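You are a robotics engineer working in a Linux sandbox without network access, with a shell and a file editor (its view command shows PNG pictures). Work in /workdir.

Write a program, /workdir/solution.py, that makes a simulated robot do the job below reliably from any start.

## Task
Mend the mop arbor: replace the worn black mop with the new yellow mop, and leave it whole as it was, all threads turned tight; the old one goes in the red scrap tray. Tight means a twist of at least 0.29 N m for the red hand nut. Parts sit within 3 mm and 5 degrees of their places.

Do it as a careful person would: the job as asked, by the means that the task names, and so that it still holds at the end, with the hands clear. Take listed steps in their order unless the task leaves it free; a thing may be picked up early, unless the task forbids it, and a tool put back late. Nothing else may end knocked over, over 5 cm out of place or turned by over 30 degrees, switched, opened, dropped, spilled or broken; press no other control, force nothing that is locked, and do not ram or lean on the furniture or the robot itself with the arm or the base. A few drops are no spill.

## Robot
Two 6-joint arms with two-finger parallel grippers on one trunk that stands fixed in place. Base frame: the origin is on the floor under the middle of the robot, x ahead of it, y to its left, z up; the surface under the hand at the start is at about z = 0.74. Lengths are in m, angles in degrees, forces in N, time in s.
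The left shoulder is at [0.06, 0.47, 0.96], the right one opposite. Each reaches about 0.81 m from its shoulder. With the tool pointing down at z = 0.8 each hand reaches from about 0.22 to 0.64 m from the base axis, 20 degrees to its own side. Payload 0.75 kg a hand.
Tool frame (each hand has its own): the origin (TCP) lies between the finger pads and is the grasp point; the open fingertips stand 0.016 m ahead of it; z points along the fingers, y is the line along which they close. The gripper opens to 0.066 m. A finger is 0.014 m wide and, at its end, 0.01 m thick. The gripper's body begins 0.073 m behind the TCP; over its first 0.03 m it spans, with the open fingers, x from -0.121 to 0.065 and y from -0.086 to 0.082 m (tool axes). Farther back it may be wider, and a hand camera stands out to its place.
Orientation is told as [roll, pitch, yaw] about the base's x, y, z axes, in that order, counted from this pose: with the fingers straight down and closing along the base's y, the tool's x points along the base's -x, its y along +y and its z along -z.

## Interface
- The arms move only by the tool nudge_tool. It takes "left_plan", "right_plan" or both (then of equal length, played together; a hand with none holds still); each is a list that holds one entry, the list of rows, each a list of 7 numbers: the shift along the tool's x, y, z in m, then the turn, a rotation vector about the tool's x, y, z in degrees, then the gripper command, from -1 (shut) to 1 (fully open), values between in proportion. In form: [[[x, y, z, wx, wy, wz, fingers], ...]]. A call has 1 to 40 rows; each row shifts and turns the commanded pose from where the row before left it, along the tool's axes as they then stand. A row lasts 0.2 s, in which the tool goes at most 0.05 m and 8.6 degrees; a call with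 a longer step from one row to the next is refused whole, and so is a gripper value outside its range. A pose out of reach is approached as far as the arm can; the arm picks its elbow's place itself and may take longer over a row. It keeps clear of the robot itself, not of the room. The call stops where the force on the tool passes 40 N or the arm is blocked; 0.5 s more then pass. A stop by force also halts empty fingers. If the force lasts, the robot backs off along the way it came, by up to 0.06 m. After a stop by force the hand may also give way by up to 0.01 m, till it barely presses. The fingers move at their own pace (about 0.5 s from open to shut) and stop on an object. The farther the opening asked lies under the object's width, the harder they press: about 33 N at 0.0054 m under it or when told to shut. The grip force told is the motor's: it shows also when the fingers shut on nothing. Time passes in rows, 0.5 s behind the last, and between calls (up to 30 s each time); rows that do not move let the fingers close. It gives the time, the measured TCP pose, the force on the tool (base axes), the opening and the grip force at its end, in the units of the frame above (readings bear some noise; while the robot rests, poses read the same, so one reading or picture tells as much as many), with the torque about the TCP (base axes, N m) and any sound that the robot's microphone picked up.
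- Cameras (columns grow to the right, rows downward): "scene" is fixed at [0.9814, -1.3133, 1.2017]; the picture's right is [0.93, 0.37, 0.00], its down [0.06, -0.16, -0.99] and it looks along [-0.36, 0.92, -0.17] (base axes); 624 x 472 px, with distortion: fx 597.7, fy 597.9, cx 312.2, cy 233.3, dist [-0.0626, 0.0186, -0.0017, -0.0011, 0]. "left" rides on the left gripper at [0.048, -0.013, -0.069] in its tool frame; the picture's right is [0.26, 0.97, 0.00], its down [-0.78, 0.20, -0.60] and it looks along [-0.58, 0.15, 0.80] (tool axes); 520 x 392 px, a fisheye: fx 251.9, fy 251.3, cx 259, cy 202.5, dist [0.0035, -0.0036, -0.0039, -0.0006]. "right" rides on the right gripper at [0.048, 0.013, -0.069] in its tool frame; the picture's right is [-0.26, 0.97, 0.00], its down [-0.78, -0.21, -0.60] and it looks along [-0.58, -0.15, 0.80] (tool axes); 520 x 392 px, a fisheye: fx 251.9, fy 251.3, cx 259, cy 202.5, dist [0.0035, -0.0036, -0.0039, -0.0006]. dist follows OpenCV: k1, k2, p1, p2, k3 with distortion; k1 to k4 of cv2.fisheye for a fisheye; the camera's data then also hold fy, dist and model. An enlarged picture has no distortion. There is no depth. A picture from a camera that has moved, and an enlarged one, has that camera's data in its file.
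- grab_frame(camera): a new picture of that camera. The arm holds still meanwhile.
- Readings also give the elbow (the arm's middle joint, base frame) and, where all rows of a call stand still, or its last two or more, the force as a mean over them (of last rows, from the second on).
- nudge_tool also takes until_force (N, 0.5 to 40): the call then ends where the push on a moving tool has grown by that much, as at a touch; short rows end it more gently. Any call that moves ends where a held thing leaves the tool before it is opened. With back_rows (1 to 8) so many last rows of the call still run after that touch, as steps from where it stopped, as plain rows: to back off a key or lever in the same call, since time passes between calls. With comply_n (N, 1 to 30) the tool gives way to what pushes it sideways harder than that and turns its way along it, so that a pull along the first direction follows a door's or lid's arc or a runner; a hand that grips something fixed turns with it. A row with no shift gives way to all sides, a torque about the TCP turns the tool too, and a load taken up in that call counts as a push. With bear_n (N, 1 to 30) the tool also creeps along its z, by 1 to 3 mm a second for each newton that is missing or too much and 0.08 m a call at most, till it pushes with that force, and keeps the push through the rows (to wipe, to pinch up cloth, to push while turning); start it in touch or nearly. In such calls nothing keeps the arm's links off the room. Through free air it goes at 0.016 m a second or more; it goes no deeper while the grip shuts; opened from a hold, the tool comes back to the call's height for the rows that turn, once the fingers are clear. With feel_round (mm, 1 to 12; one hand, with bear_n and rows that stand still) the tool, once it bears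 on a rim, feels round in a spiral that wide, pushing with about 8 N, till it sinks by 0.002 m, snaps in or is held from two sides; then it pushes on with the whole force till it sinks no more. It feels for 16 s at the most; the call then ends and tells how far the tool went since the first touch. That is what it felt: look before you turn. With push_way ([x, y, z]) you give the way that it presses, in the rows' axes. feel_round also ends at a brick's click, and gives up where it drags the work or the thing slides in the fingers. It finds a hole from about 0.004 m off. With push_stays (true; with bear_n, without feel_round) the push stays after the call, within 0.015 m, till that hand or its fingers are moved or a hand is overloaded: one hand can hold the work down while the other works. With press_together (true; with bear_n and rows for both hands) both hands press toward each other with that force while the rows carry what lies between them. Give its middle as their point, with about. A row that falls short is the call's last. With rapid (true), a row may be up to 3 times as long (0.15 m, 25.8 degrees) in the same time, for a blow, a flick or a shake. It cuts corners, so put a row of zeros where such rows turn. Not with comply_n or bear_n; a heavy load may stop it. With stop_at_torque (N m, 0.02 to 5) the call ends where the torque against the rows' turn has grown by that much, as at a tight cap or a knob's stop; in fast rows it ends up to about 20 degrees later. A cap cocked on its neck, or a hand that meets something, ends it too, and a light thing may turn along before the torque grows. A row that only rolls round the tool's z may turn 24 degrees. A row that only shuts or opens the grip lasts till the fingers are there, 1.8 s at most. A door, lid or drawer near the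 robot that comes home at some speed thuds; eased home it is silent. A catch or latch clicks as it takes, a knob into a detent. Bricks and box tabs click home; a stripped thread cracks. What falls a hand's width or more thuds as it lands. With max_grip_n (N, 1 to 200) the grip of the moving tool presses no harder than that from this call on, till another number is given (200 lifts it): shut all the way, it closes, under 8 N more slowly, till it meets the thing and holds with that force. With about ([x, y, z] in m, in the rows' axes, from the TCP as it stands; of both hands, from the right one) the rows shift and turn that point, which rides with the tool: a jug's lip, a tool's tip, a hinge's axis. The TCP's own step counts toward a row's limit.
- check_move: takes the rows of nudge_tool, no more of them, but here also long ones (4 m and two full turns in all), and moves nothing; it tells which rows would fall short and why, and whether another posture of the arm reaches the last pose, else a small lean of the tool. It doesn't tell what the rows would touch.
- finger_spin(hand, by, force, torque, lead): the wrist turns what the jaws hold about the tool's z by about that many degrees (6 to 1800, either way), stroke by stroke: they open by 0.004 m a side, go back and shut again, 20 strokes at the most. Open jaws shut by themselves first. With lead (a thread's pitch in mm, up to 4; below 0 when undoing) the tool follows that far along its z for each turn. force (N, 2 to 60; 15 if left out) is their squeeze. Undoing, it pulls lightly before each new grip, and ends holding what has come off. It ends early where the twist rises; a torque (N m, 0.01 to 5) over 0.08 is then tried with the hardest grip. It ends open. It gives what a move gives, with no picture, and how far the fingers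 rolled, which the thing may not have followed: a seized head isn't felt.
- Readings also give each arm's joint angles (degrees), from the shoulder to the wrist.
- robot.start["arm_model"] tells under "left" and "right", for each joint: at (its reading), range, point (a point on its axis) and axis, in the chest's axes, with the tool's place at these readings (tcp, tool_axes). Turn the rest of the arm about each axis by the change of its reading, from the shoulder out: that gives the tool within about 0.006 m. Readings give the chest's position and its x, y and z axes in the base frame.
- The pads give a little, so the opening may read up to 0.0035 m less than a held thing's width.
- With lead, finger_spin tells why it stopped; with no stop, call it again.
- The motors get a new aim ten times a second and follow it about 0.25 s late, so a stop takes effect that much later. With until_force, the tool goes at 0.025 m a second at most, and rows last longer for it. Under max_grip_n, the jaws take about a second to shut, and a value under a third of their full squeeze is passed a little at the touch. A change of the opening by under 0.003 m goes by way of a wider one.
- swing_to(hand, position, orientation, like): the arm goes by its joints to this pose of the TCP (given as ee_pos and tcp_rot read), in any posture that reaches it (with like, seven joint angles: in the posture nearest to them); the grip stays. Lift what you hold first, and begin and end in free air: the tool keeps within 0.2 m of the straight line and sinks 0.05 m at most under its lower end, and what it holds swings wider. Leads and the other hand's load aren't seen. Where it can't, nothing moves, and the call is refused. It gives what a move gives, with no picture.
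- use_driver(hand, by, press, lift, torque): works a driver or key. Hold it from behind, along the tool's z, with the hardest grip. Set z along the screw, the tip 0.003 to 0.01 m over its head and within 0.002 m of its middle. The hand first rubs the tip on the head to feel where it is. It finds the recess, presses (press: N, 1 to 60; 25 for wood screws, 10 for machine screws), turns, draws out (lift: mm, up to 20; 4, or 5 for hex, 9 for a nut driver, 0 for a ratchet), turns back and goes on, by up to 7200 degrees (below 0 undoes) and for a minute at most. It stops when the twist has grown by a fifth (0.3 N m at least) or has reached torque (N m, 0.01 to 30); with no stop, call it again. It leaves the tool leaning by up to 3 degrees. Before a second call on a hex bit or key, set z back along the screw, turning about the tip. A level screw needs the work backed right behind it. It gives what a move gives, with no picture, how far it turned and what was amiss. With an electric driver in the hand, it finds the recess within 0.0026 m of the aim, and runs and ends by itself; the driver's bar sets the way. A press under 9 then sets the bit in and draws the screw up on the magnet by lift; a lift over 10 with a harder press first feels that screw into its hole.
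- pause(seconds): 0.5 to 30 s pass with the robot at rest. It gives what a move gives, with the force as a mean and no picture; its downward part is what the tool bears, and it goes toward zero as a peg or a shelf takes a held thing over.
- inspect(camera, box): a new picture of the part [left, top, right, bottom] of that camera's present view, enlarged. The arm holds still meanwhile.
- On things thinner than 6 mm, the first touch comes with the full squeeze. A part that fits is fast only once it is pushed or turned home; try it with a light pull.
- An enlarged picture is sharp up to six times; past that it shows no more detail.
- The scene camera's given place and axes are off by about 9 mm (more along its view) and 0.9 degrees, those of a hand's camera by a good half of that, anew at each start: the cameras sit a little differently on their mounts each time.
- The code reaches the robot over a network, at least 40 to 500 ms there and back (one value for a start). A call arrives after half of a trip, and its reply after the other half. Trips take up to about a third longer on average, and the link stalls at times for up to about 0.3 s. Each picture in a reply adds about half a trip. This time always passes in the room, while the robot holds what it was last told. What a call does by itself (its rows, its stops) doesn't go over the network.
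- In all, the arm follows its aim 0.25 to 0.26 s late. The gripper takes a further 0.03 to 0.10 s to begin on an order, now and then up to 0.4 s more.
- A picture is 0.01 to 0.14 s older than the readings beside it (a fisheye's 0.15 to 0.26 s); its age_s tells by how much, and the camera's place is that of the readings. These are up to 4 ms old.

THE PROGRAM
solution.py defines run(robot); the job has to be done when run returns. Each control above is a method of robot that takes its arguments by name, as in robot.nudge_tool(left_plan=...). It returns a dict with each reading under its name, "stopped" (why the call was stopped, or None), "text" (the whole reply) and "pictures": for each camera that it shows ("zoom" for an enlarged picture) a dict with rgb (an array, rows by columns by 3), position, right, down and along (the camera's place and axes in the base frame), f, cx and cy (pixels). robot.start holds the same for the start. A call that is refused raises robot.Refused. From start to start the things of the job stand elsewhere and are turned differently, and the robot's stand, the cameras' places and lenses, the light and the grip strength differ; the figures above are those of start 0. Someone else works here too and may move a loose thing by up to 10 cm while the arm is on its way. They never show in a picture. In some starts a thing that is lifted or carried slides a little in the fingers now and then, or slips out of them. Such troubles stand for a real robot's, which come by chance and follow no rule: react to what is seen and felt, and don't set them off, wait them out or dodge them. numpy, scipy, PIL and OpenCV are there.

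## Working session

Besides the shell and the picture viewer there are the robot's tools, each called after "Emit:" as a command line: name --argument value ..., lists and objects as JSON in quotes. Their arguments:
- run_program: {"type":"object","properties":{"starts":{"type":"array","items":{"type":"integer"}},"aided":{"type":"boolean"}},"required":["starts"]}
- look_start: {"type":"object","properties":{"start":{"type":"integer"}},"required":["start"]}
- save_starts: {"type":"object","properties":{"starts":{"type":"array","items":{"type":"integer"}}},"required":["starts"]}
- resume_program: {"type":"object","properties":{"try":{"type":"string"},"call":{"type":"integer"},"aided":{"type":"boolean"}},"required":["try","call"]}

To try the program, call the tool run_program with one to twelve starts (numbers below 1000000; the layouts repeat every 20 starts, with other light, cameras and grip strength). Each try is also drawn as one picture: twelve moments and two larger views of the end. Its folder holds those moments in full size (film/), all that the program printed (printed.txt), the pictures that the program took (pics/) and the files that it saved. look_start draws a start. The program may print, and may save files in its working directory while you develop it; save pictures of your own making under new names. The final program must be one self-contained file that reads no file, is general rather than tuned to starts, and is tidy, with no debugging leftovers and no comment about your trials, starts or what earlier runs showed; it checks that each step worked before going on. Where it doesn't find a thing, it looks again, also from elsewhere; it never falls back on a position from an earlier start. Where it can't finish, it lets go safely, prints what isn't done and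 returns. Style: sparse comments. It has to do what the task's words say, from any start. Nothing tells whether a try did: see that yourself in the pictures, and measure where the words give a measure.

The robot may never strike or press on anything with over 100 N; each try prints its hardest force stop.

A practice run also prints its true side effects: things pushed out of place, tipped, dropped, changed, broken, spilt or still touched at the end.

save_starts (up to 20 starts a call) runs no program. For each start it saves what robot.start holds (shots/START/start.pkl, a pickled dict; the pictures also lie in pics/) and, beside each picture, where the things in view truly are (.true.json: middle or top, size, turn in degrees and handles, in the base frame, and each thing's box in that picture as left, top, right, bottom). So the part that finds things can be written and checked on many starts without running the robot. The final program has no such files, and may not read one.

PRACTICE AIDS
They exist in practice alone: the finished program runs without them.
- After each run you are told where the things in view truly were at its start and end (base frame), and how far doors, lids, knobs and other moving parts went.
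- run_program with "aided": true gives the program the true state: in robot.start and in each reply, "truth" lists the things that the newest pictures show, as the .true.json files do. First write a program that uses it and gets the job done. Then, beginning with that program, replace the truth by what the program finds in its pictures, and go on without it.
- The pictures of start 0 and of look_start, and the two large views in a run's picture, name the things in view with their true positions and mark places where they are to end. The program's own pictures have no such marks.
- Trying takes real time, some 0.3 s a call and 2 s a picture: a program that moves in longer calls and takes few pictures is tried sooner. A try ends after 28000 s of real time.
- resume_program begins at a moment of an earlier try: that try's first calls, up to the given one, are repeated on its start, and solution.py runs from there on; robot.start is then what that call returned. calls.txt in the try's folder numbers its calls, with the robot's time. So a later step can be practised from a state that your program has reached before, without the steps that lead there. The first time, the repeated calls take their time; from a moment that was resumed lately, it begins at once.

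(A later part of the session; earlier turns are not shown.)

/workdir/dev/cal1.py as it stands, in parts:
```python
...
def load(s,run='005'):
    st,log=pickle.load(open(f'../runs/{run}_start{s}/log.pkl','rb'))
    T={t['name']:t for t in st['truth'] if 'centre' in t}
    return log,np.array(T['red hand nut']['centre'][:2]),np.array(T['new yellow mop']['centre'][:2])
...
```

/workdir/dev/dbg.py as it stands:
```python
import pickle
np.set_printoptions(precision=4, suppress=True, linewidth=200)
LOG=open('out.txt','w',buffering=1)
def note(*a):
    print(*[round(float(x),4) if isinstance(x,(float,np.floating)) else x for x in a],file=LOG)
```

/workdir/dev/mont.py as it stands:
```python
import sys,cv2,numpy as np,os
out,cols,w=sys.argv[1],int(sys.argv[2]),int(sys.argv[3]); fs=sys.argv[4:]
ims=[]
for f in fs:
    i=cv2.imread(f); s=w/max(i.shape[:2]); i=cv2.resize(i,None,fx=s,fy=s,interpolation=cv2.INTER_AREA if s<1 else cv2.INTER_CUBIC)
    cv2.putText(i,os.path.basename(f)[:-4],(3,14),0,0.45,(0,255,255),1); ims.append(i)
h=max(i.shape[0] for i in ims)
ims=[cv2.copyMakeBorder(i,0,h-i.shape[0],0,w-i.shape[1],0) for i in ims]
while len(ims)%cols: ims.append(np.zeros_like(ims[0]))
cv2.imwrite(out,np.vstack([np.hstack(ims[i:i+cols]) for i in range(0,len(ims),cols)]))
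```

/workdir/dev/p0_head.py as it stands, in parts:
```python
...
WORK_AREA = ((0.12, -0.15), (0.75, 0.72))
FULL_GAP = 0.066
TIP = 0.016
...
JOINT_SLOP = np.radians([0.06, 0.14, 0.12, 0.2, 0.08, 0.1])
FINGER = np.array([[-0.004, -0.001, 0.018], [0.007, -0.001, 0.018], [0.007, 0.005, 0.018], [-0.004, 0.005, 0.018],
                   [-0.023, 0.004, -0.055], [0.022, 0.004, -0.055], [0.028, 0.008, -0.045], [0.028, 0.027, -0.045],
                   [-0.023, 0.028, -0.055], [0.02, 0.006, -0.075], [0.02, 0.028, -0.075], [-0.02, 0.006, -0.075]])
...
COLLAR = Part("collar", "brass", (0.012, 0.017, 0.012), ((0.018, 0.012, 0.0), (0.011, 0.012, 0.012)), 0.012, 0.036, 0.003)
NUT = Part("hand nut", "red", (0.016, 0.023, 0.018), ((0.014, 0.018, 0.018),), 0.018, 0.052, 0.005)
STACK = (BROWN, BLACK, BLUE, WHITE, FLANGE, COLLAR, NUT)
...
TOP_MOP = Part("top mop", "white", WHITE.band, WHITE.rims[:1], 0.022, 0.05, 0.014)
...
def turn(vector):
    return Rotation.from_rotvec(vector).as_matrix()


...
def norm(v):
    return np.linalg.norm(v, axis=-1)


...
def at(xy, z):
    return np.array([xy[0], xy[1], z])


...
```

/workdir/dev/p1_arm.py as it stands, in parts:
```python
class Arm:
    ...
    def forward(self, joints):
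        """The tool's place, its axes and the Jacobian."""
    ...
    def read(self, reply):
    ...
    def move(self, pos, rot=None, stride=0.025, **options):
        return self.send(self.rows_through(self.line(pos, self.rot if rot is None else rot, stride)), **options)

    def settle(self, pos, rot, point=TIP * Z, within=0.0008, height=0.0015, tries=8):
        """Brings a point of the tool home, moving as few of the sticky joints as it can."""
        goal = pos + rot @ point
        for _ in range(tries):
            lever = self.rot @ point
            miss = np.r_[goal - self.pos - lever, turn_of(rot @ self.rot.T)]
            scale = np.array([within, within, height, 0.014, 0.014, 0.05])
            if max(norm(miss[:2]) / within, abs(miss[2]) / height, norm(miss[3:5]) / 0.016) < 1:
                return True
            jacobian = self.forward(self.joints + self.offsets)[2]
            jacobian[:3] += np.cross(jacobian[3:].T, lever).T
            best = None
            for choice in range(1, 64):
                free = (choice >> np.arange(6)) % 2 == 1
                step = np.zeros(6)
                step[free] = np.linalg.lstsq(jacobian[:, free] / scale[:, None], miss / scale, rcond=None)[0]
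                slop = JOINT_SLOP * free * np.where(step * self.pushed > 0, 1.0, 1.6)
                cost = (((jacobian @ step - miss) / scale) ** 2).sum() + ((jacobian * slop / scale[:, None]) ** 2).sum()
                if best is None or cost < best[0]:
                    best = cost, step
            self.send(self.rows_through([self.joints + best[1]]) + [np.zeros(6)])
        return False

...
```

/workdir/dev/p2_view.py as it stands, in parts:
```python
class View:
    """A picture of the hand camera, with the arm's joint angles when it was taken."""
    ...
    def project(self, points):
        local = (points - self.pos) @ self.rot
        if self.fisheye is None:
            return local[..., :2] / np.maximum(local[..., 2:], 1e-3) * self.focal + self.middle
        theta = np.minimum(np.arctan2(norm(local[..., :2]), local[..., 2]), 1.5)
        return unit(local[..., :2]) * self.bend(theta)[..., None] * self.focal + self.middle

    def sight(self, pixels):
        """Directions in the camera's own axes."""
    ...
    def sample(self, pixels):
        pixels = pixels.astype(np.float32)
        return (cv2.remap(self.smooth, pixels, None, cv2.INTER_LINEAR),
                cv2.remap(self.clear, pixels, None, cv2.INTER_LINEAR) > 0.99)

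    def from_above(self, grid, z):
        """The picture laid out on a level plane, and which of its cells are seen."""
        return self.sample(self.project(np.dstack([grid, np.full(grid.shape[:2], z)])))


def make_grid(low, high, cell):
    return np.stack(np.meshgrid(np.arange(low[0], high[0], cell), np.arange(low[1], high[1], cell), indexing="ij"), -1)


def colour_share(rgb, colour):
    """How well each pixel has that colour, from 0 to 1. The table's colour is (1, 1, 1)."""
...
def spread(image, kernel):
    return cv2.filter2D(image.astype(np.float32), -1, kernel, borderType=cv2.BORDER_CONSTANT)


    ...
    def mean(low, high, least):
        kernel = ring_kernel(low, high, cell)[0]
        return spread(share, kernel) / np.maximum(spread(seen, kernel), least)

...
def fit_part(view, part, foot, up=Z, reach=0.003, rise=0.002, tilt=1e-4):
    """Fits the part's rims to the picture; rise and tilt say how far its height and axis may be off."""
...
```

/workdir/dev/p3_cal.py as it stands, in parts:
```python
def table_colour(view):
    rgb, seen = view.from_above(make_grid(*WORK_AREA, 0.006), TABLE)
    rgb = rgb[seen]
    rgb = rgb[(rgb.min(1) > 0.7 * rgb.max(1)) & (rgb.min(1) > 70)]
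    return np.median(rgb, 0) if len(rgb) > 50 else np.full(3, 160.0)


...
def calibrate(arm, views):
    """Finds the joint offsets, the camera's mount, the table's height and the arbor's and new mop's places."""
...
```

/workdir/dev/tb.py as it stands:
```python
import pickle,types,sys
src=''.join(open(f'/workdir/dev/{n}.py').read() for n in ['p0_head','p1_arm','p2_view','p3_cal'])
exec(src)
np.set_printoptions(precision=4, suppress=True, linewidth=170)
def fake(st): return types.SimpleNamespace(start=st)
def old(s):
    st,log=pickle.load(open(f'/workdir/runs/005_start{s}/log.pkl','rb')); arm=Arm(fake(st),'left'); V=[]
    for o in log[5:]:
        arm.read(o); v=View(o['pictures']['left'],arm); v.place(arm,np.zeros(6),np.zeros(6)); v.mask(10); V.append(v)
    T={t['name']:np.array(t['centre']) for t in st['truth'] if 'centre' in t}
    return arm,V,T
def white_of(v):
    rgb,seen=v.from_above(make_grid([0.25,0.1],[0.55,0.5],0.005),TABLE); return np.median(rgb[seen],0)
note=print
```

View /workdir/pics/a.png

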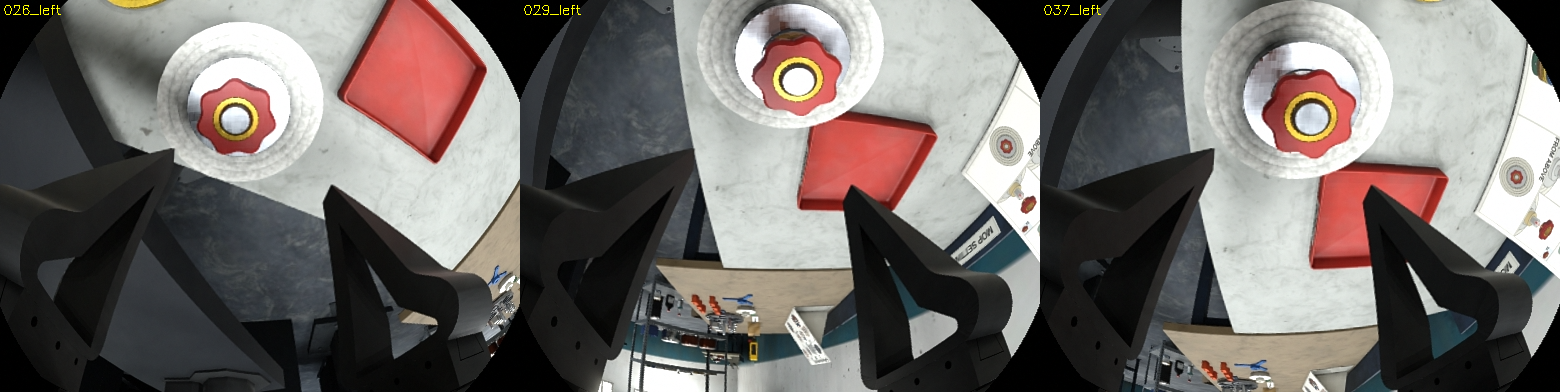

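```bash
cd /workdir/dev; python3 - <<'E'
s=open('p1_arm.py').read()
s=s.replace("""            jacobian = self.forward(self.joints + self.offsets)[2]
""","""            if norm(miss[:3]) > 0.006 or norm(miss[3:]) > 0.05:
                if self.move(pos, rot, 0.012)["stopped"]:
                    return False
                continue
            jacobian = self.forward(self.joints + self.offsets)[2]
""")
s=s.replace("if best is None or cost < best[0]:","if best is None or cost < best[0] and abs(step).max() < 0.05:")
s=s.replace("for choice in range(1, 64):","for choice in range(63, 0, -1):")
open('p1_arm.py','w').write(s)
E
cat p0_head.py dbg.py p1_arm.py p2_view.py p3_cal.py e5.py > ../solution.py
```

```text
(no output)
```

Emit:
run_program --starts '[8]' --aided true

```text
start 8: the program ran to its end; ended at 158 s after 58 calls; force stops 0; side effects: none; picture: runs/010_start8/film.png
truly, at the start (base frame, m): brown arbor mop middle [0.347, 0.126, 0.781], turned -45.0 degrees; new yellow mop middle [0.304, 0.347, 0.751], turned 31.0 degrees; blue arbor mop middle [0.347, 0.126, 0.825], turned -45.0 degrees; white arbor mop middle [0.347, 0.126, 0.847], turned -45.0 degrees; steel clamp flange middle [0.347, 0.126, 0.864], turned -45.0 degrees; brass collar middle [0.347, 0.126, 0.876], turned -45.0 degrees; red hand nut middle [0.347, 0.126, 0.891], turned -45.0 degrees; worn black mop middle [0.347, 0.126, 0.803], turned -45.0 degrees; red scrap tray top [0.587, 0.084, 0.744], turned -45.0 degrees; red scrap tray middle [0.587, 0.084, 0.755], turned -45.0 degrees
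truly, at the end (base frame, m): brown arbor mop middle [0.347, 0.126, 0.781], turned -45.0 degrees; new yellow mop middle [0.304, 0.347, 0.751], turned 31.0 degrees; blue arbor mop middle [0.347, 0.126, 0.825], turned -45.0 degrees; white arbor mop middle [0.347, 0.126, 0.847], turned -45.0 degrees; steel clamp flange middle [0.347, 0.126, 0.864], turned -45.0 degrees; brass collar middle [0.347, 0.126, 0.876], turned -45.0 degrees; red hand nut middle [0.347, 0.126, 0.892], turned 154.0 degrees; worn black mop middle [0.347, 0.126, 0.803], turned -45.0 degrees; red scrap tray top [0.587, 0.084, 0.744], turned -45.0 degrees; red scrap tray middle [0.587, 0.084, 0.755], turned -45.0 degrees
```

```bash
cd /workdir; d=$(ls -d runs/* | tail -1); cat $d/out.txt; python3 dev/mont.py pics/a.png 3 520 $(ls $d/pics/*zoom.png | tail -3) $(ls $d/pics/*left.png | tail -4 | sed -n '1p;2p;4p')
```

```text
calibrated 16 16 0.1805 [ 0.      0.7647  0.0076 -4.9068  0.1496 -0.6026] [ 6.7907  1.5507 -3.0832] [-0.1527 -0.1165  0.0154] [0.3544 0.1371 0.879 ] [0.3055 0.3565 0.737 ]
settled True
over t 45.6 pos [0.3545 0.1372 0.9298] z [-0.3 -0.1] F [ 7.7 -9.3  0.3] M [0.1, 0.0, 0.07] gap 0.0659 0.0 q6 0.0 None
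Fit(foot=array([0.3554, 0.1363, 0.8771]), up=array([-0.,  0.,  1.]), share=np.float64(1.0), count=72)
Fit(foot=array([0.356 , 0.1362, 0.8768]), up=array([-0.,  0.,  1.]), share=np.float64(0.9861111111111112), count=71)
down t 57.7 pos [0.3565 0.1369 0.901 ] z [ 0.4 -0.2] F [ 2.1 -1.1  3.7] M [0.01, 0.1, -0.08] gap 0.0659 0.0 q6 0.0 None
settled True
down t 58.8 pos [0.355  0.1367 0.8964] z [0.  0.3] F [0.2 1.8 2.1] M [-0.04, 0.02, -0.09] gap 0.0659 0.0 q6 1.0 None
gripped t 60.6 pos [0.3548 0.1367 0.8961] z [0.1 0.4] F [-0.04  1.21  2.69] M [-0.09, -0.15, -0.11] gap 0.0511 12.3 q6 1.0 None
    ["left joints allow a turn about the tool's z of: [170.0, -170.0]"]
   truth [('red hand nut', [0.347, 0.126, 0.891], -45.0, 0)]
spin t 68.7 pos [0.3536 0.1364 0.8961] z [-0.1  0.5] F [ 2.29 -1.63  2.35] M [0.12, 0.04, -0.04] gap 0.0651 0.0 q6 91.0 None
    ['fingers rolled: -90.0', 'strokes: 2']
   truth [('red hand nut', [0.347, 0.126, 0.891], 40.0, 0)]
spin t 96.5 pos [0.3544 0.1368 0.8953] z [-0.1  0.4] F [-4.   1.2  1. ] M [0.11, -0.65, 0.05] gap 0.0502 21.9 q6 175.0 the arm has no room for the strokes
    ['fingers rolled: -63.0', 'strokes: 4', 'stopped: the arm has no room for the strokes']
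   truth [('red hand nut', [0.347, 0.126, 0.892], 100.0, 0)]
spin t 157.9 pos [0.3538 0.1352 0.8847] z [-0.9  0.2] F [ 1.96 -1.01  1.67] M [0.09, 0.0, -0.14] gap 0.0659 0.1 q6 112.0 None
    ['fingers rolled: -57.0', 'strokes: 3']
   truth [('red hand nut', [0.347, 0.126, 0.892], 154.0, 0)]
```

View /workdir/pics/a.png

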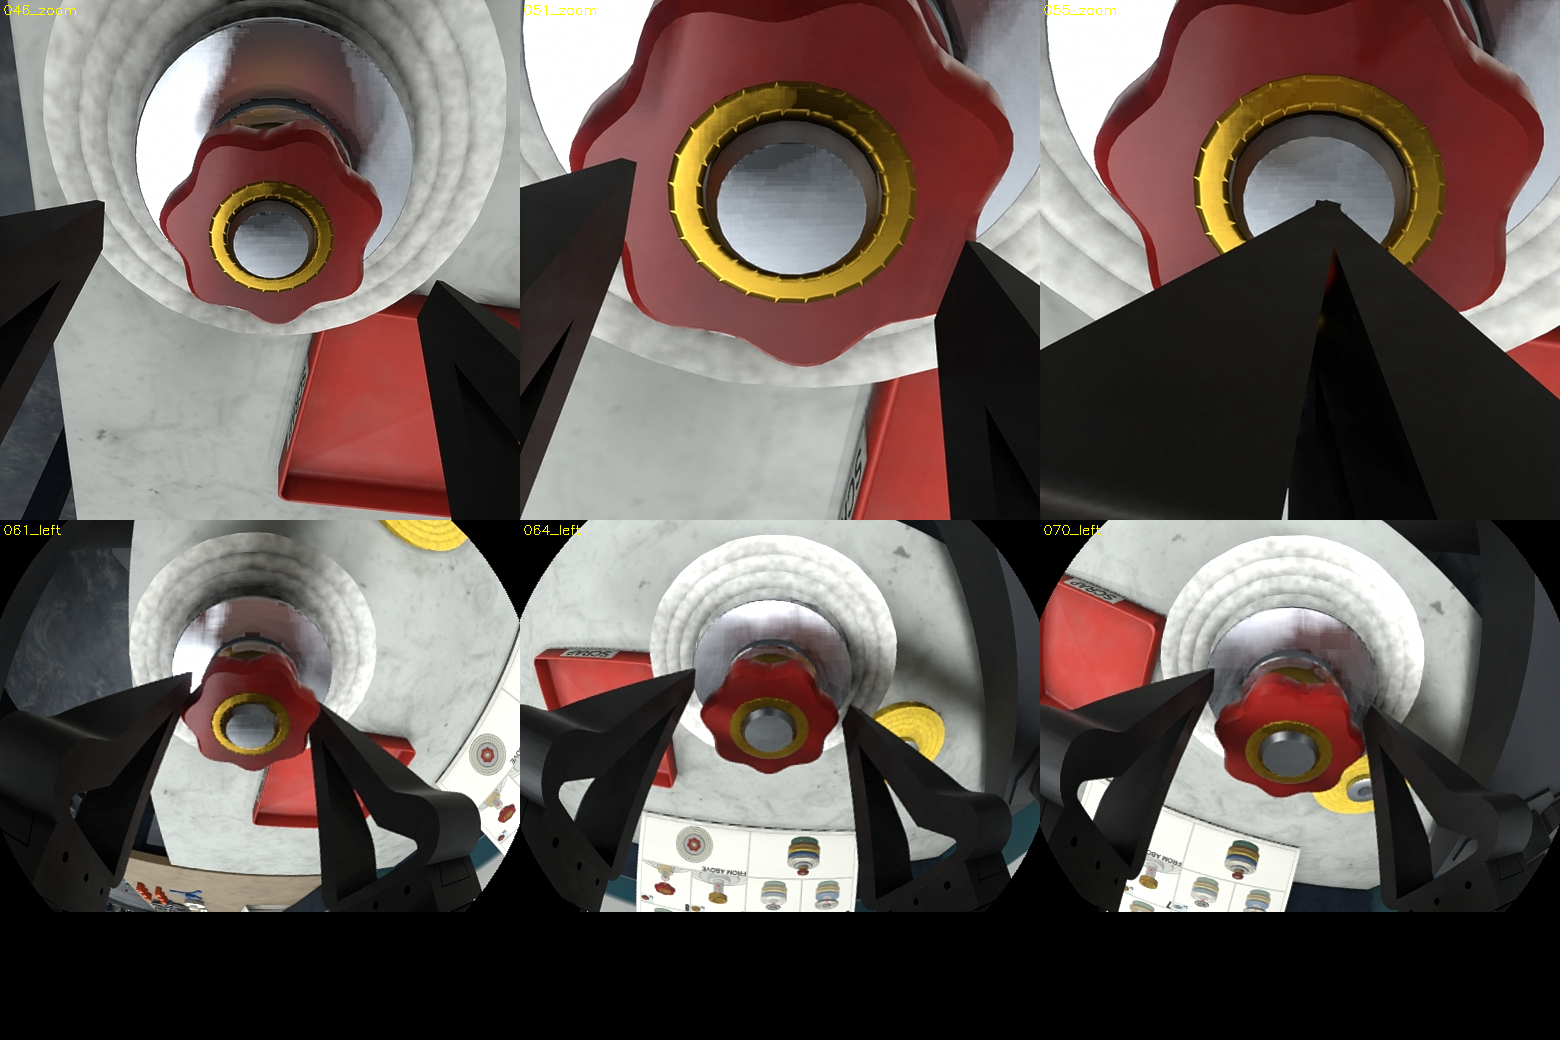

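```bash
cd /workdir/dev; cat >> tb.py <<'E'
def V(d):
    v=View.__new__(View); v.__dict__.update(d); return v
E
cat > t3.py <<'E'
from tb import *
d='../runs/010_start8/'
for g,pts in [(0.066,[(103,201,-1),(102,249,-1),(437,281,1),(418,318,1)]),(0.033,[(116,161,-1),(102,240,-1),(449,240,1),(415,318,1)]),(0,[(287,200,0)])]:
    v,c=map(V,pickle.load(open(d+f'tip{g}.pkl','rb')))
    o=c.tool_rot.T@(c.pos-c.tool_pos)
    for x,y,s in pts:
        r=c.tool_rot.T@c.rot@c.sight(np.array([x,y],float)); print(g,s,'y-plane',((o+r*(s*c.gap/2-o[1])/r[1])*1000).round(1),'z-plane',((o+r*(0.016-o[2])/r[2])*1000).round(1))
v,c,f,f2=pickle.load(open(d+'nut.pkl','rb')); v,c=V(v),V(c)
for z in (0.897,):
  foot=at([0.3548,0.1363],z)
  for w in (v,c):
    r=np.arange(0.006,0.028,0.00025); a=np.linspace(0,2*np.pi,180)
    f=fit_part(w,NUT,at([0.3548,0.1363],z-0.018),rise=1e-5); foot=f.foot+0.018*Z
    P=foot+r[:,None,None]*np.stack([np.cos(a),np.sin(a),0*a],1); rgb,ok=w.sample(w.project(P)); 
    print(foot); print(' '.join('%.2f:%.2f'%(a*1000,b) for a,b in zip(r,colour_share(rgb/190,'red').mean(1)) if 0.02<b<0.97))
    print(fit_part(w,TOP_MOP,at(foot,0.833),rise=0.005))
E
python3 t3.py
```

```text
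0.066 -1 y-plane [  8.1 -33.   15.6] z-plane [  7.9 -33.   16. ]
0.066 -1 y-plane [ -2.9 -33.   16.9] z-plane [ -2.4 -32.7  16. ]
0.066 1 y-plane [ 8.6 33.  13.9] z-plane [ 7.5 34.  16. ]
0.066 1 y-plane [-0.8 33.  13.7] z-plane [-2.3 34.1 16. ]
0.033 -1 y-plane [  7.3 -16.5  17.6] z-plane [  8.1 -16.5  16. ]
0.033 -1 y-plane [ -1.6 -16.5  17.2] z-plane [ -0.8 -16.5  16. ]
0.033 1 y-plane [ 9.  16.6 14.3] z-plane [ 8.  17.1 16. ]
0.033 1 y-plane [-1.2 16.6 14.9] z-plane [-1.9 16.9 16. ]
0 0 y-plane [ 9.3  0.  13.5] z-plane [ 8.   0.3 16. ]
[0.3546 0.1368 0.897 ]
8.75:0.03 9.00:0.05 9.25:0.04 14.25:0.06 14.50:0.23 14.75:0.62 15.00:0.95 21.00:0.95 21.25:0.92 21.50:0.88 21.75:0.85 22.00:0.80 22.25:0.77 22.50:0.73 22.75:0.68 23.00:0.64 23.25:0.60 23.50:0.55 23.75:0.51 24.00:0.46 24.25:0.42 24.50:0.38 24.75:0.33 25.00:0.29 25.25:0.26 25.50:0.22 25.75:0.18 26.00:0.15 26.25:0.14 26.50:0.13 26.75:0.11 27.00:0.10 27.25:0.08 27.50:0.07 27.75:0.05
Fit(foot=array([0.3544, 0.137 , 0.8331]), up=array([ 0., -0.,  1.]), share=np.float64(0.9516129032258065), count=59)
[0.3552 0.1373 0.897 ]
8.50:0.02 8.75:0.04 9.00:0.04 9.25:0.03 9.50:0.02 14.25:0.34 14.50:0.62 14.75:0.88 21.25:0.95 21.50:0.92 21.75:0.87 22.00:0.85 22.25:0.80 22.50:0.77 22.75:0.73 23.00:0.70 23.25:0.65 23.50:0.60 23.75:0.56 24.00:0.52 24.25:0.47 24.50:0.41 24.75:0.35 25.00:0.30 25.25:0.23 25.50:0.18 25.75:0.15 26.00:0.12 26.25:0.11 26.50:0.11 26.75:0.10 27.00:0.09 27.25:0.08 27.50:0.07 27.75:0.05
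Fit(foot=array([0.3547, 0.1369, 0.833 ]), up=array([-0., -0.,  1.]), share=np.float64(0.9545454545454546), count=21)
```

```bash
cd /workdir/dev; python3 - <<'E'
s=open('p0_head.py').read()
s=s.replace("((0.014, 0.018, 0.018),)","((0.0145, 0.018, 0.018),)")
s=s.replace("[[-0.004, -0.001, 0.018], [0.007, -0.001, 0.018], [0.007, 0.005, 0.018], [-0.004, 0.005, 0.018],","[[-0.002, 0.0, 0.016], [0.009, 0.0, 0.016], [0.009, 0.003, 0.016], [-0.002, 0.003, 0.016],")
s=s.replace("[0.028, 0.008, -0.045], [0.028, 0.027, -0.045]","[0.027, 0.006, -0.047], [0.027, 0.027, -0.047]")
open('p0_head.py','w').write(s)
E
cat > p4_map.py <<'E'
def free_room(views, table):
    """For each cell of the work area, the distance to anything that is not bare table."""
    cell = 0.003
    grid = make_grid(*WORK_AREA, cell)
    bare, looks = np.zeros(grid.shape[:2]), np.zeros(grid.shape[:2])
    for view in views:
        rgb, seen = view.from_above(grid, table)
        rgb = np.log((rgb + 5) / (table_colour(view) + 5))
        light = cv2.medianBlur(rgb.mean(2).astype(np.float32), 3)
        step = cv2.morphologyEx(light, cv2.MORPH_GRADIENT, np.ones((3, 3)))
        odd = (np.ptp(rgb, axis=2) > 0.15) | (light < -0.8) | (step > 0.2)
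        inside = cv2.erode(seen.astype(np.uint8), np.ones((5, 5))) > 0
        weight = inside * ((view.pos[2] - table) / norm(np.dstack([grid, np.full(seen.shape, table)]) - view.pos)) ** 4
        bare += weight * (cv2.dilate((odd & inside).astype(np.uint8), np.ones((3, 3))) == 0)
        looks += weight
    free = (bare > 0.6 * looks) & (looks > 0.1)
    count, labels, stats, _ = cv2.connectedComponentsWithStats((~free).astype(np.uint8))
    free |= (stats[:, cv2.CC_STAT_AREA] < 40)[labels]
    return grid, cv2.distanceTransform(np.pad(free, 1).astype(np.uint8), cv2.DIST_L2, 5)[1:-1, 1:-1] * cell


def find_tray(views, table):
    """The middle of the red tray and the turn of its sides, or None."""
    cell = 0.002
    grid = make_grid(WORK_AREA[0], np.add(WORK_AREA[1], 0.08), cell)
    red, looks = np.zeros(grid.shape[:2]), np.zeros(grid.shape[:2])
    for view in views:
        rgb, seen = view.from_above(grid, table + TRAY_HEIGHT)
        red += seen * colour_share(rgb / table_colour(view), "red")
        looks += seen
    offsets = np.stack(np.mgrid[-75:76, -75:76], -1) * cell
    balance, best = (2 * red - looks) / np.maximum(looks, 1), (0.0, None, None)
    for yaw in np.radians(np.arange(0, 90, 3)):
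        beyond = abs(offsets @ turn(yaw * Z)[:2, :2]).max(2) - TRAY_WIDTH / 2
        inner, outer = (beyond < 0) & (beyond > -0.015), (beyond >= 0) & (beyond < 0.01)
        score = spread(balance, (inner / inner.sum() - outer / outer.sum()).astype(np.float32)) / 2
        if score.max() > best[0]:
            best = score.max(), grid[np.unravel_index(score.argmax(), score.shape)], yaw
    note("tray", best)
    return best[1:] if best[0] > 0.45 else None


E
sed -i 's/^FULL_GAP = /TRAY_WIDTH, TRAY_HEIGHT, TRAY_FLOOR = 0.19, 0.03, 0.004\nFULL_GAP = /' p0_head.py
sed -i "s/'p3_cal'\]/'p3_cal','p4_map']/; s/def V(d)/def VW(d)/" tb.py
cat > t4.py <<'E'
from tb import *
out=[]
for s in [8,0,3]:
    arm,V,T=old(s); vs=[V[i] for i in [0,2,3,7,9,10,11,15,16,17,18,21,29,32]]
    off,mount,tab,A,Yw=calibrate(arm,vs)
    g,d=free_room(vs,tab); t=find_tray(vs,tab); print(t[0]-A)
    acc=0;w=0
    for v in vs:
        rgb,seen=v.from_above(g,tab); k=seen*((v.pos[2]-tab)/norm(np.dstack([g,np.full(seen.shape,tab)])-v.pos))**8; acc=acc+rgb*k[...,None]; w=w+k
    im=(acc/np.maximum(w,1e-9)[...,None]).astype(np.uint8); im=cv2.resize(im,None,fx=2,fy=2); D=cv2.resize(d,None,fx=2,fy=2)
    for lv,c in [(0.002,(255,0,255)),(0.05,(0,255,255)),(0.085,(0,255,0))]:
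        cv2.drawContours(im,cv2.findContours((D>lv).astype(np.uint8),cv2.RETR_LIST,cv2.CHAIN_APPROX_NONE)[0],-1,c,1)
    out.append(im[::-1,::-1])
cv2.imwrite('../pics/a.png',np.hstack(out)[:,:,::-1])
E
OMP_NUM_THREADS=1 python3 t4.py
```

```text
calibrated 18 21 0.1903962963246571 [-0.      0.7195 -0.2588 -4.7917  0.4814 -0.5742] [ 7.1119  1.5795 -3.4916] [-0.1256 -0.1511  0.0084] [0.3536 0.1367 0.8812] [0.3046 0.3557 0.7392]
tray (np.float32(0.7527207), array([0.59 , 0.102]), np.float64(0.8377580409572782))
[ 0.2364 -0.0347]
calibrated 16 20 0.23271730741348223 [-0.      0.2809 -0.2187  0.8581 -0.618   1.4737] [ 3.1219  1.7365 -2.5063] [-0.4917  0.7894 -0.0903] [0.3477 0.1236 0.8813] [0.3048 0.4429 0.7393]
tray (np.float32(0.74420017), array([0.584, 0.082]), np.float64(0.7853981633974483))
[ 0.2363 -0.0416]
calibrated 18 23 0.23447054225494499 [ 0.      0.1782  0.0692  0.0326  1.7052 -0.1399] [ 9.3989 -0.0606 -4.9554] [-0.1454 -0.3204 -0.0027] [0.3395 0.176  0.8811] [0.3095 0.401  0.7391]
tray (np.float32(0.7680857), array([0.576, 0.134]), np.float64(0.7853981633974483))
[ 0.2365 -0.042 ]
```

View /workdir/pics/a.png

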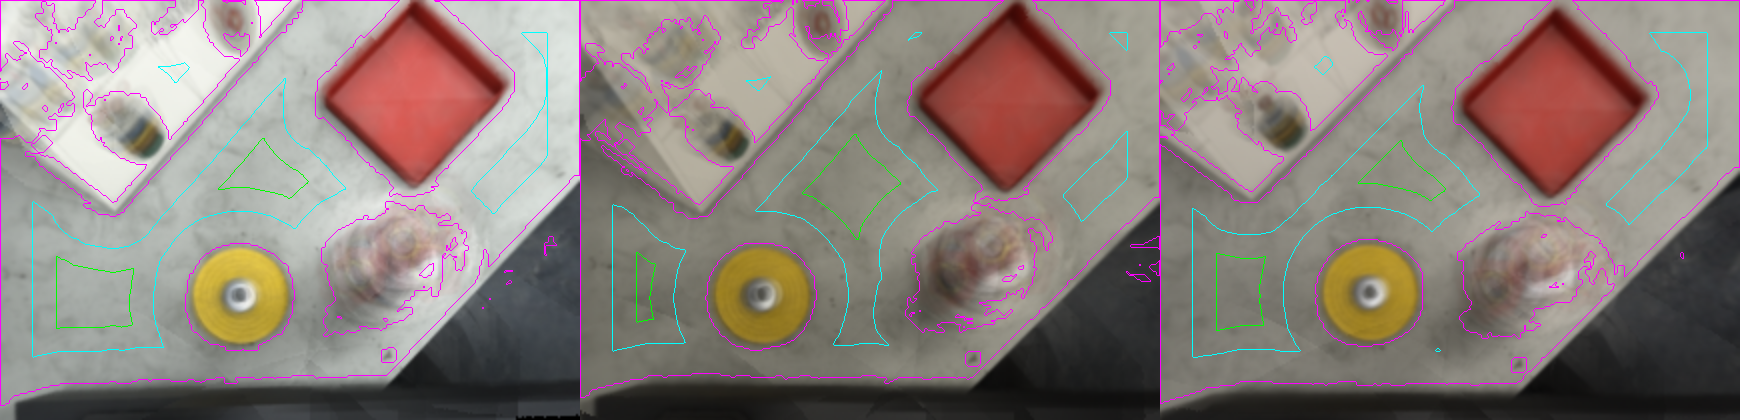

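```bash
cd /workdir/dev && ls -la . ../runs | head -80; wc -l *.py; cat p0_head.py dbg.py p1_arm.py
```

```text
.:
total 180
drwxr-xr-x 2 agent agent  4096 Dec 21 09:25 .
drwxr-xr-x 7 agent agent  4096 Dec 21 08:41 ..
-rw-r--r-- 1 agent agent  5212 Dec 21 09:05 arm.py
-rw-r--r-- 1 agent agent  1379 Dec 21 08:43 boxfit.py
-rw-r--r-- 1 agent agent  4688 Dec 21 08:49 cal1.py
-rw-r--r-- 1 agent agent  4562 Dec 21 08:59 cal2.py
-rw-r--r-- 1 agent agent   223 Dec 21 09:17 dbg.py
-rw-r--r-- 1 agent agent   965 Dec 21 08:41 e1.py
-rw-r--r-- 1 agent agent  1648 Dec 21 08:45 e2.py
-rw-r--r-- 1 agent agent  1194 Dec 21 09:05 e3.py
-rw-r--r-- 1 agent agent   860 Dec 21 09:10 e4.py
-rw-r--r-- 1 agent agent  3585 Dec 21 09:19 e5.py
-rw-r--r-- 1 agent agent  1064 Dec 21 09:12 fing.py
-rw-r--r-- 1 agent agent  1091 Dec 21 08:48 kin.py
-rw-r--r-- 1 agent agent   931 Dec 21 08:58 lag.py
-rw-r--r-- 1 agent agent  2983 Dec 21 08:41 lib0.py
-rw-r--r-- 1 agent agent   588 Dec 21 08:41 mont.py
-rw-r--r-- 1 agent agent  2873 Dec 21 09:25 p0_head.py
-rw-r--r-- 1 agent agent  6240 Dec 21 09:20 p1_arm.py
-rw-r--r-- 1 agent agent 10108 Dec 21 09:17 p2_view.py
-rw-r--r-- 1 agent agent  3371 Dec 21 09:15 p3_cal.py
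-rw-r--r-- 1 agent agent  2285 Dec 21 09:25 p4_map.py
-rw-r--r-- 1 agent agent   733 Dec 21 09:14 t1.py
-rw-r--r-- 1 agent agent   558 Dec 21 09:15 t2.py
-rw-r--r-- 1 agent agent  1040 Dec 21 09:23 t3.py
-rw-r--r-- 1 agent agent   804 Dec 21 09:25 t4.py
-rw-r--r-- 1 agent agent   810 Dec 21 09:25 tb.py
-rw-r--r-- 1 agent agent   340 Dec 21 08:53 x0.pkl
-rw-r--r-- 1 agent agent   340 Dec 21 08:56 x3.pkl
-rw-r--r-- 1 agent agent   340 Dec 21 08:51 x8.pkl
-rw-r--r-- 1 agent agent  9384 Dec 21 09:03 z0.pkl
-rw-r--r-- 1 agent agent  9384 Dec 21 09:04 z3.pkl
-rw-r--r-- 1 agent agent  9384 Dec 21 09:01 z8.pkl

../runs:
total 60
drwxr-xr-x 15 agent agent 4096 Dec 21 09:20 .
drwxr-xr-x  7 agent agent 4096 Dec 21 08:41 ..
drwxr-xr-x  4 agent agent 4096 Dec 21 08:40 002_start8
drwxr-xr-x  4 agent agent 4096 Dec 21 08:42 003_start8
drwxr-xr-x  4 agent agent 4096 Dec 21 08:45 004_start0
drwxr-xr-x  4 agent agent 4096 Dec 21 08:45 004_start3
drwxr-xr-x  4 agent agent 4096 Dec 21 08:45 004_start8
drwxr-xr-x  4 agent agent 4096 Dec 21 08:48 005_start0
drwxr-xr-x  4 agent agent 4096 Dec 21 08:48 005_start3
drwxr-xr-x  4 agent agent 4096 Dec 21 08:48 005_start8
drwxr-xr-x  4 agent agent 4096 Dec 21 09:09 006_start0
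drwxr-xr-x  4 agent agent 4096 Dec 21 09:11 007_start0
drwxr-xr-x  4 agent agent 4096 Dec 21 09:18 008_start8
drwxr-xr-x  4 agent agent 4096 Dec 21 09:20 009_start8
drwxr-xr-x  4 agent agent 4096 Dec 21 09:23 010_start8
  125 arm.py
   28 boxfit.py
   84 cal1.py
   65 cal2.py
    5 dbg.py
   21 e1.py
   20 e2.py
   22 e3.py
   15 e4.py
   68 e5.py
   15 fing.py
   22 kin.py
   17 lag.py
   50 lib0.py
   10 mont.py
   88 p0_head.py
  121 p1_arm.py
  214 p2_view.py
   73 p3_cal.py
   42 p4_map.py
   10 t1.py
    9 t2.py
   16 t3.py
   14 t4.py
   16 tb.py
 1170 total
"""Replace the worn mop on a polishing arbor, using the left arm and its hand camera."""
from dataclasses import dataclass

import cv2
import numpy as np
from scipy.optimize import least_squares
from scipy.spatial.transform import Rotation

X, Y, Z = np.eye(3)
DOWN = np.diag([-1.0, 1.0, -1.0])
TABLE = 0.74
WORK_AREA = ((0.12, -0.15), (0.75, 0.72))
TRAY_WIDTH, TRAY_HEIGHT, TRAY_FLOOR = 0.19, 0.03, 0.004
FULL_GAP = 0.066
TIP = 0.016
JOINT_LAG = np.radians([0.22, 0.45, 0.33, 0.2, 0.17, 0.3])
JOINT_SLOP = np.radians([0.06, 0.14, 0.12, 0.2, 0.08, 0.1])
FINGER = np.array([[-0.002, 0.0, 0.016], [0.009, 0.0, 0.016], [0.009, 0.003, 0.016], [-0.002, 0.003, 0.016],
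                   [-0.023, 0.004, -0.055], [0.022, 0.004, -0.055], [0.027, 0.006, -0.047], [0.027, 0.027, -0.047],
                   [-0.023, 0.028, -0.055], [0.02, 0.006, -0.075], [0.02, 0.028, -0.075], [-0.02, 0.006, -0.075]])


@dataclass(frozen=True)
class Part:
    """A round part. Heights count from its foot; a rim is (radius, top, bottom)."""
    name: str
    colour: str
    band: tuple
    rims: tuple
    height: float
    grip_width: float
    grip_level: float

    @property
    def radius(self):
        return max(self.rims[0][0], self.grip_width / 2)


def mop(colour):
    rims = ((0.0697, 0.012, 0.0), (0.0247, 0.022, 0.012), (0.011, 0.022, 0.022))
    return Part(colour + " mop", colour, (0.032, 0.064, 0.012), rims, 0.022, 0.05, 0.014)


BROWN, BLACK, BLUE, WHITE, YELLOW = map(mop, ("brown", "black", "blue", "white", "yellow"))
FLANGE = Part("clamp flange", "steel", (0.025, 0.038, 0.004),
              ((0.04, 0.004, 0.0), (0.022, 0.012, 0.004), (0.011, 0.012, 0.012)), 0.012, 0.044, 0.0055)
COLLAR = Part("collar", "brass", (0.012, 0.017, 0.012), ((0.018, 0.012, 0.0), (0.011, 0.012, 0.012)), 0.012, 0.036, 0.003)
NUT = Part("hand nut", "red", (0.016, 0.023, 0.018), ((0.0145, 0.018, 0.018),), 0.018, 0.052, 0.005)
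STACK = (BROWN, BLACK, BLUE, WHITE, FLANGE, COLLAR, NUT)
SEAT = dict(zip(STACK, 0.03 + np.cumsum([0.0] + [part.height for part in STACK[:-1]])))
SEAT[YELLOW] = SEAT[BLACK]
SHAFT_TOP = SEAT[NUT] + 0.02
TOP_MOP = Part("top mop", "white", WHITE.band, WHITE.rims[:1], 0.022, 0.05, 0.014)


class Trouble(Exception):
    """A step did not work out."""


def turn(vector):
    return Rotation.from_rotvec(vector).as_matrix()


def turn_of(matrix):
    return Rotation.from_matrix(matrix).as_rotvec()


def norm(v):
    return np.linalg.norm(v, axis=-1)


def unit(v):
    return v / np.maximum(norm(v), 1e-12)[..., None]


def at(xy, z):
    return np.array([xy[0], xy[1], z])


def angle(a, b):
    return np.degrees(np.arccos(np.clip(unit(a) @ unit(b), -1, 1)))


def hand_axes(yaw, lean=0.0):
    """Fingers down, yawed; a positive lean swings the fingertips away from the camera's side."""
    return turn(Z * np.radians(yaw)) @ turn(-Y * np.radians(lean)) @ DOWN


import pickle
np.set_printoptions(precision=4, suppress=True, linewidth=200)
LOG=open('out.txt','w',buffering=1)
def note(*a):
    print(*[round(float(x),4) if isinstance(x,(float,np.floating)) else x for x in a],file=LOG)
class Arm:
    """One arm. Its pose is the reading corrected by the joint offsets that the camera finds."""

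    def __init__(self, robot, side):
        self.robot, self.side = robot, side
        model = robot.start["arm_model"][side]
        chest, axes = np.array(robot.start["chest position"]), np.array(robot.start["chest axes"])
        self.used = [i for i, (low, high) in enumerate(model["range"]) if high > low]
        self.home = np.radians(model["at"])[self.used]
        self.limits = np.radians(model["range"])[self.used]
        self.points = chest + np.array(model["point"])[self.used] @ axes
        self.spins = unit(np.array(model["axis"])[self.used] @ axes)
        self.home_pos = chest + np.array(model["tcp"]) @ axes
        self.home_rot = Rotation.from_matrix((np.array(model["tool_axes"]) @ axes).T).as_matrix()
        self.shoulder = self.points[1]
        self.offsets = np.zeros(6)
        self.pushed = np.zeros(6)
        self.fingers = 1.0
        self.read(robot.start)

    def forward(self, joints):
        """The tool's place, its axes and the Jacobian."""
        rot, shift, spins, points = np.eye(3), np.zeros(3), [], []
        for step, spin, point in zip(turn(self.spins * (joints - self.home)[:, None]), self.spins, self.points):
            spins.append(rot @ spin)
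            points.append(rot @ point + shift)
            shift, rot = shift + rot @ (point - step @ point), rot @ step
        pos = rot @ self.home_pos + shift
        return pos, rot @ self.home_rot, np.vstack([np.cross(spins, pos - np.array(points)).T, np.transpose(spins)])

    def inverse(self, pos, rot, joints):
        """The joint angles for a pose, or None where it is out of reach."""
        for _ in range(40):
            p, r, jacobian = self.forward(joints)
            miss = np.r_[pos - p, turn_of(rot @ r.T)]
            if norm(miss) < 1e-6:
                return joints
            step = np.linalg.solve(jacobian.T @ jacobian + 1e-7 * np.eye(6), jacobian.T @ miss)
            joints = joints + step * min(1.0, 0.3 / abs(step).max())
        return None

    def read(self, reply):
        side = self.side
        self.reply = reply
        self.read_pos = np.array(reply[side + "_ee_pos"])
        self.read_rot = Rotation.from_euler("xyz", reply[side + "_tcp_rot"], degrees=True).as_matrix() @ DOWN
        coarse = np.radians(reply[side + "_joint angles"])[self.used]
        fine = self.inverse(self.read_pos, self.read_rot, coarse)
        self.joints = coarse if fine is None or abs(fine - coarse).max() > 0.02 else fine
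        self.gap = reply[side + "_finger_gap"]
        self.force = np.array(reply.get(side + "_mean force", reply[side + "_force"]))
        self.pos, self.rot, _ = self.forward(self.joints + self.offsets)
        return reply

    def send(self, rows, **options):
        for first in range(0, len(rows), 40):
            plan = [[float(v) for v in row] + [self.fingers] for row in rows[first:first + 40]]
            reply = self.read(self.robot.nudge_tool(**{self.side + "_plan": [plan]}, **options))
            if reply["stopped"]:
                self.pushed[:] = 0
                break
        return reply

    def rows_through(self, path):
        """Rows for a list of joint angles, with each joint's friction lag led in advance."""
        joints, rows = self.joints, []
        p, r, _ = self.forward(joints + self.pushed * JOINT_LAG)
        for goal in path:
            self.pushed = np.clip(self.pushed + (goal - joints) / np.radians(0.08), -1, 1)
            joints = goal
            p_next, r_next, _ = self.forward(joints + self.pushed * JOINT_LAG)
            rows.append(np.r_[r.T @ (p_next - p), np.degrees(turn_of(r.T @ r_next))])
            p, r = p_next, r_next
        return rows

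    def line(self, pos, rot, stride):
        swing = turn_of(self.rot.T @ rot)
        count = int(max(1, np.ceil(norm(pos - self.pos) / stride), np.ceil(np.degrees(norm(swing)) / 6.0)))
        joints, path = self.joints + self.offsets, []
        for share in np.arange(1, count + 1) / count:
            joints = self.inverse(self.pos + share * (pos - self.pos), self.rot @ turn(share * swing), joints)
            if joints is None:
                raise Trouble("a pose is out of reach")
            path.append(joints - self.offsets)
        return path

    def move(self, pos, rot=None, stride=0.025, **options):
        return self.send(self.rows_through(self.line(pos, self.rot if rot is None else rot, stride)), **options)

    def settle(self, pos, rot, point=TIP * Z, within=0.0008, height=0.0015, tries=8):
        """Brings a point of the tool home, moving as few of the sticky joints as it can."""
        goal = pos + rot @ point
        for _ in range(tries):
            lever = self.rot @ point
            miss = np.r_[goal - self.pos - lever, turn_of(rot @ self.rot.T)]
            scale = np.array([within, within, height, 0.014, 0.014, 0.05])
            if max(norm(miss[:2]) / within, abs(miss[2]) / height, norm(miss[3:5]) / 0.016) < 1:
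                return True
            if norm(miss[:3]) > 0.006 or norm(miss[3:]) > 0.05:
                if self.move(pos, rot, 0.012)["stopped"]:
                    return False
                continue
            jacobian = self.forward(self.joints + self.offsets)[2]
            jacobian[:3] += np.cross(jacobian[3:].T, lever).T
            best = None
            for choice in range(63, 0, -1):
                free = (choice >> np.arange(6)) % 2 == 1
                step = np.zeros(6)
                step[free] = np.linalg.lstsq(jacobian[:, free] / scale[:, None], miss / scale, rcond=None)[0]
                slop = JOINT_SLOP * free * np.where(step * self.pushed > 0, 1.0, 1.6)
                cost = (((jacobian @ step - miss) / scale) ** 2).sum() + ((jacobian * slop / scale[:, None]) ** 2).sum()
                if best is None or cost < best[0] and abs(step).max() < 0.05:
                    best = cost, step
            self.send(self.rows_through([self.joints + best[1]]) + [np.zeros(6)])
        return False

    def grip(self, gap, **options):
        self.fingers = float(np.clip(2 * gap / FULL_GAP - 1, -1, 1))
        return self.send([np.zeros(6)] * 2, **options)
```

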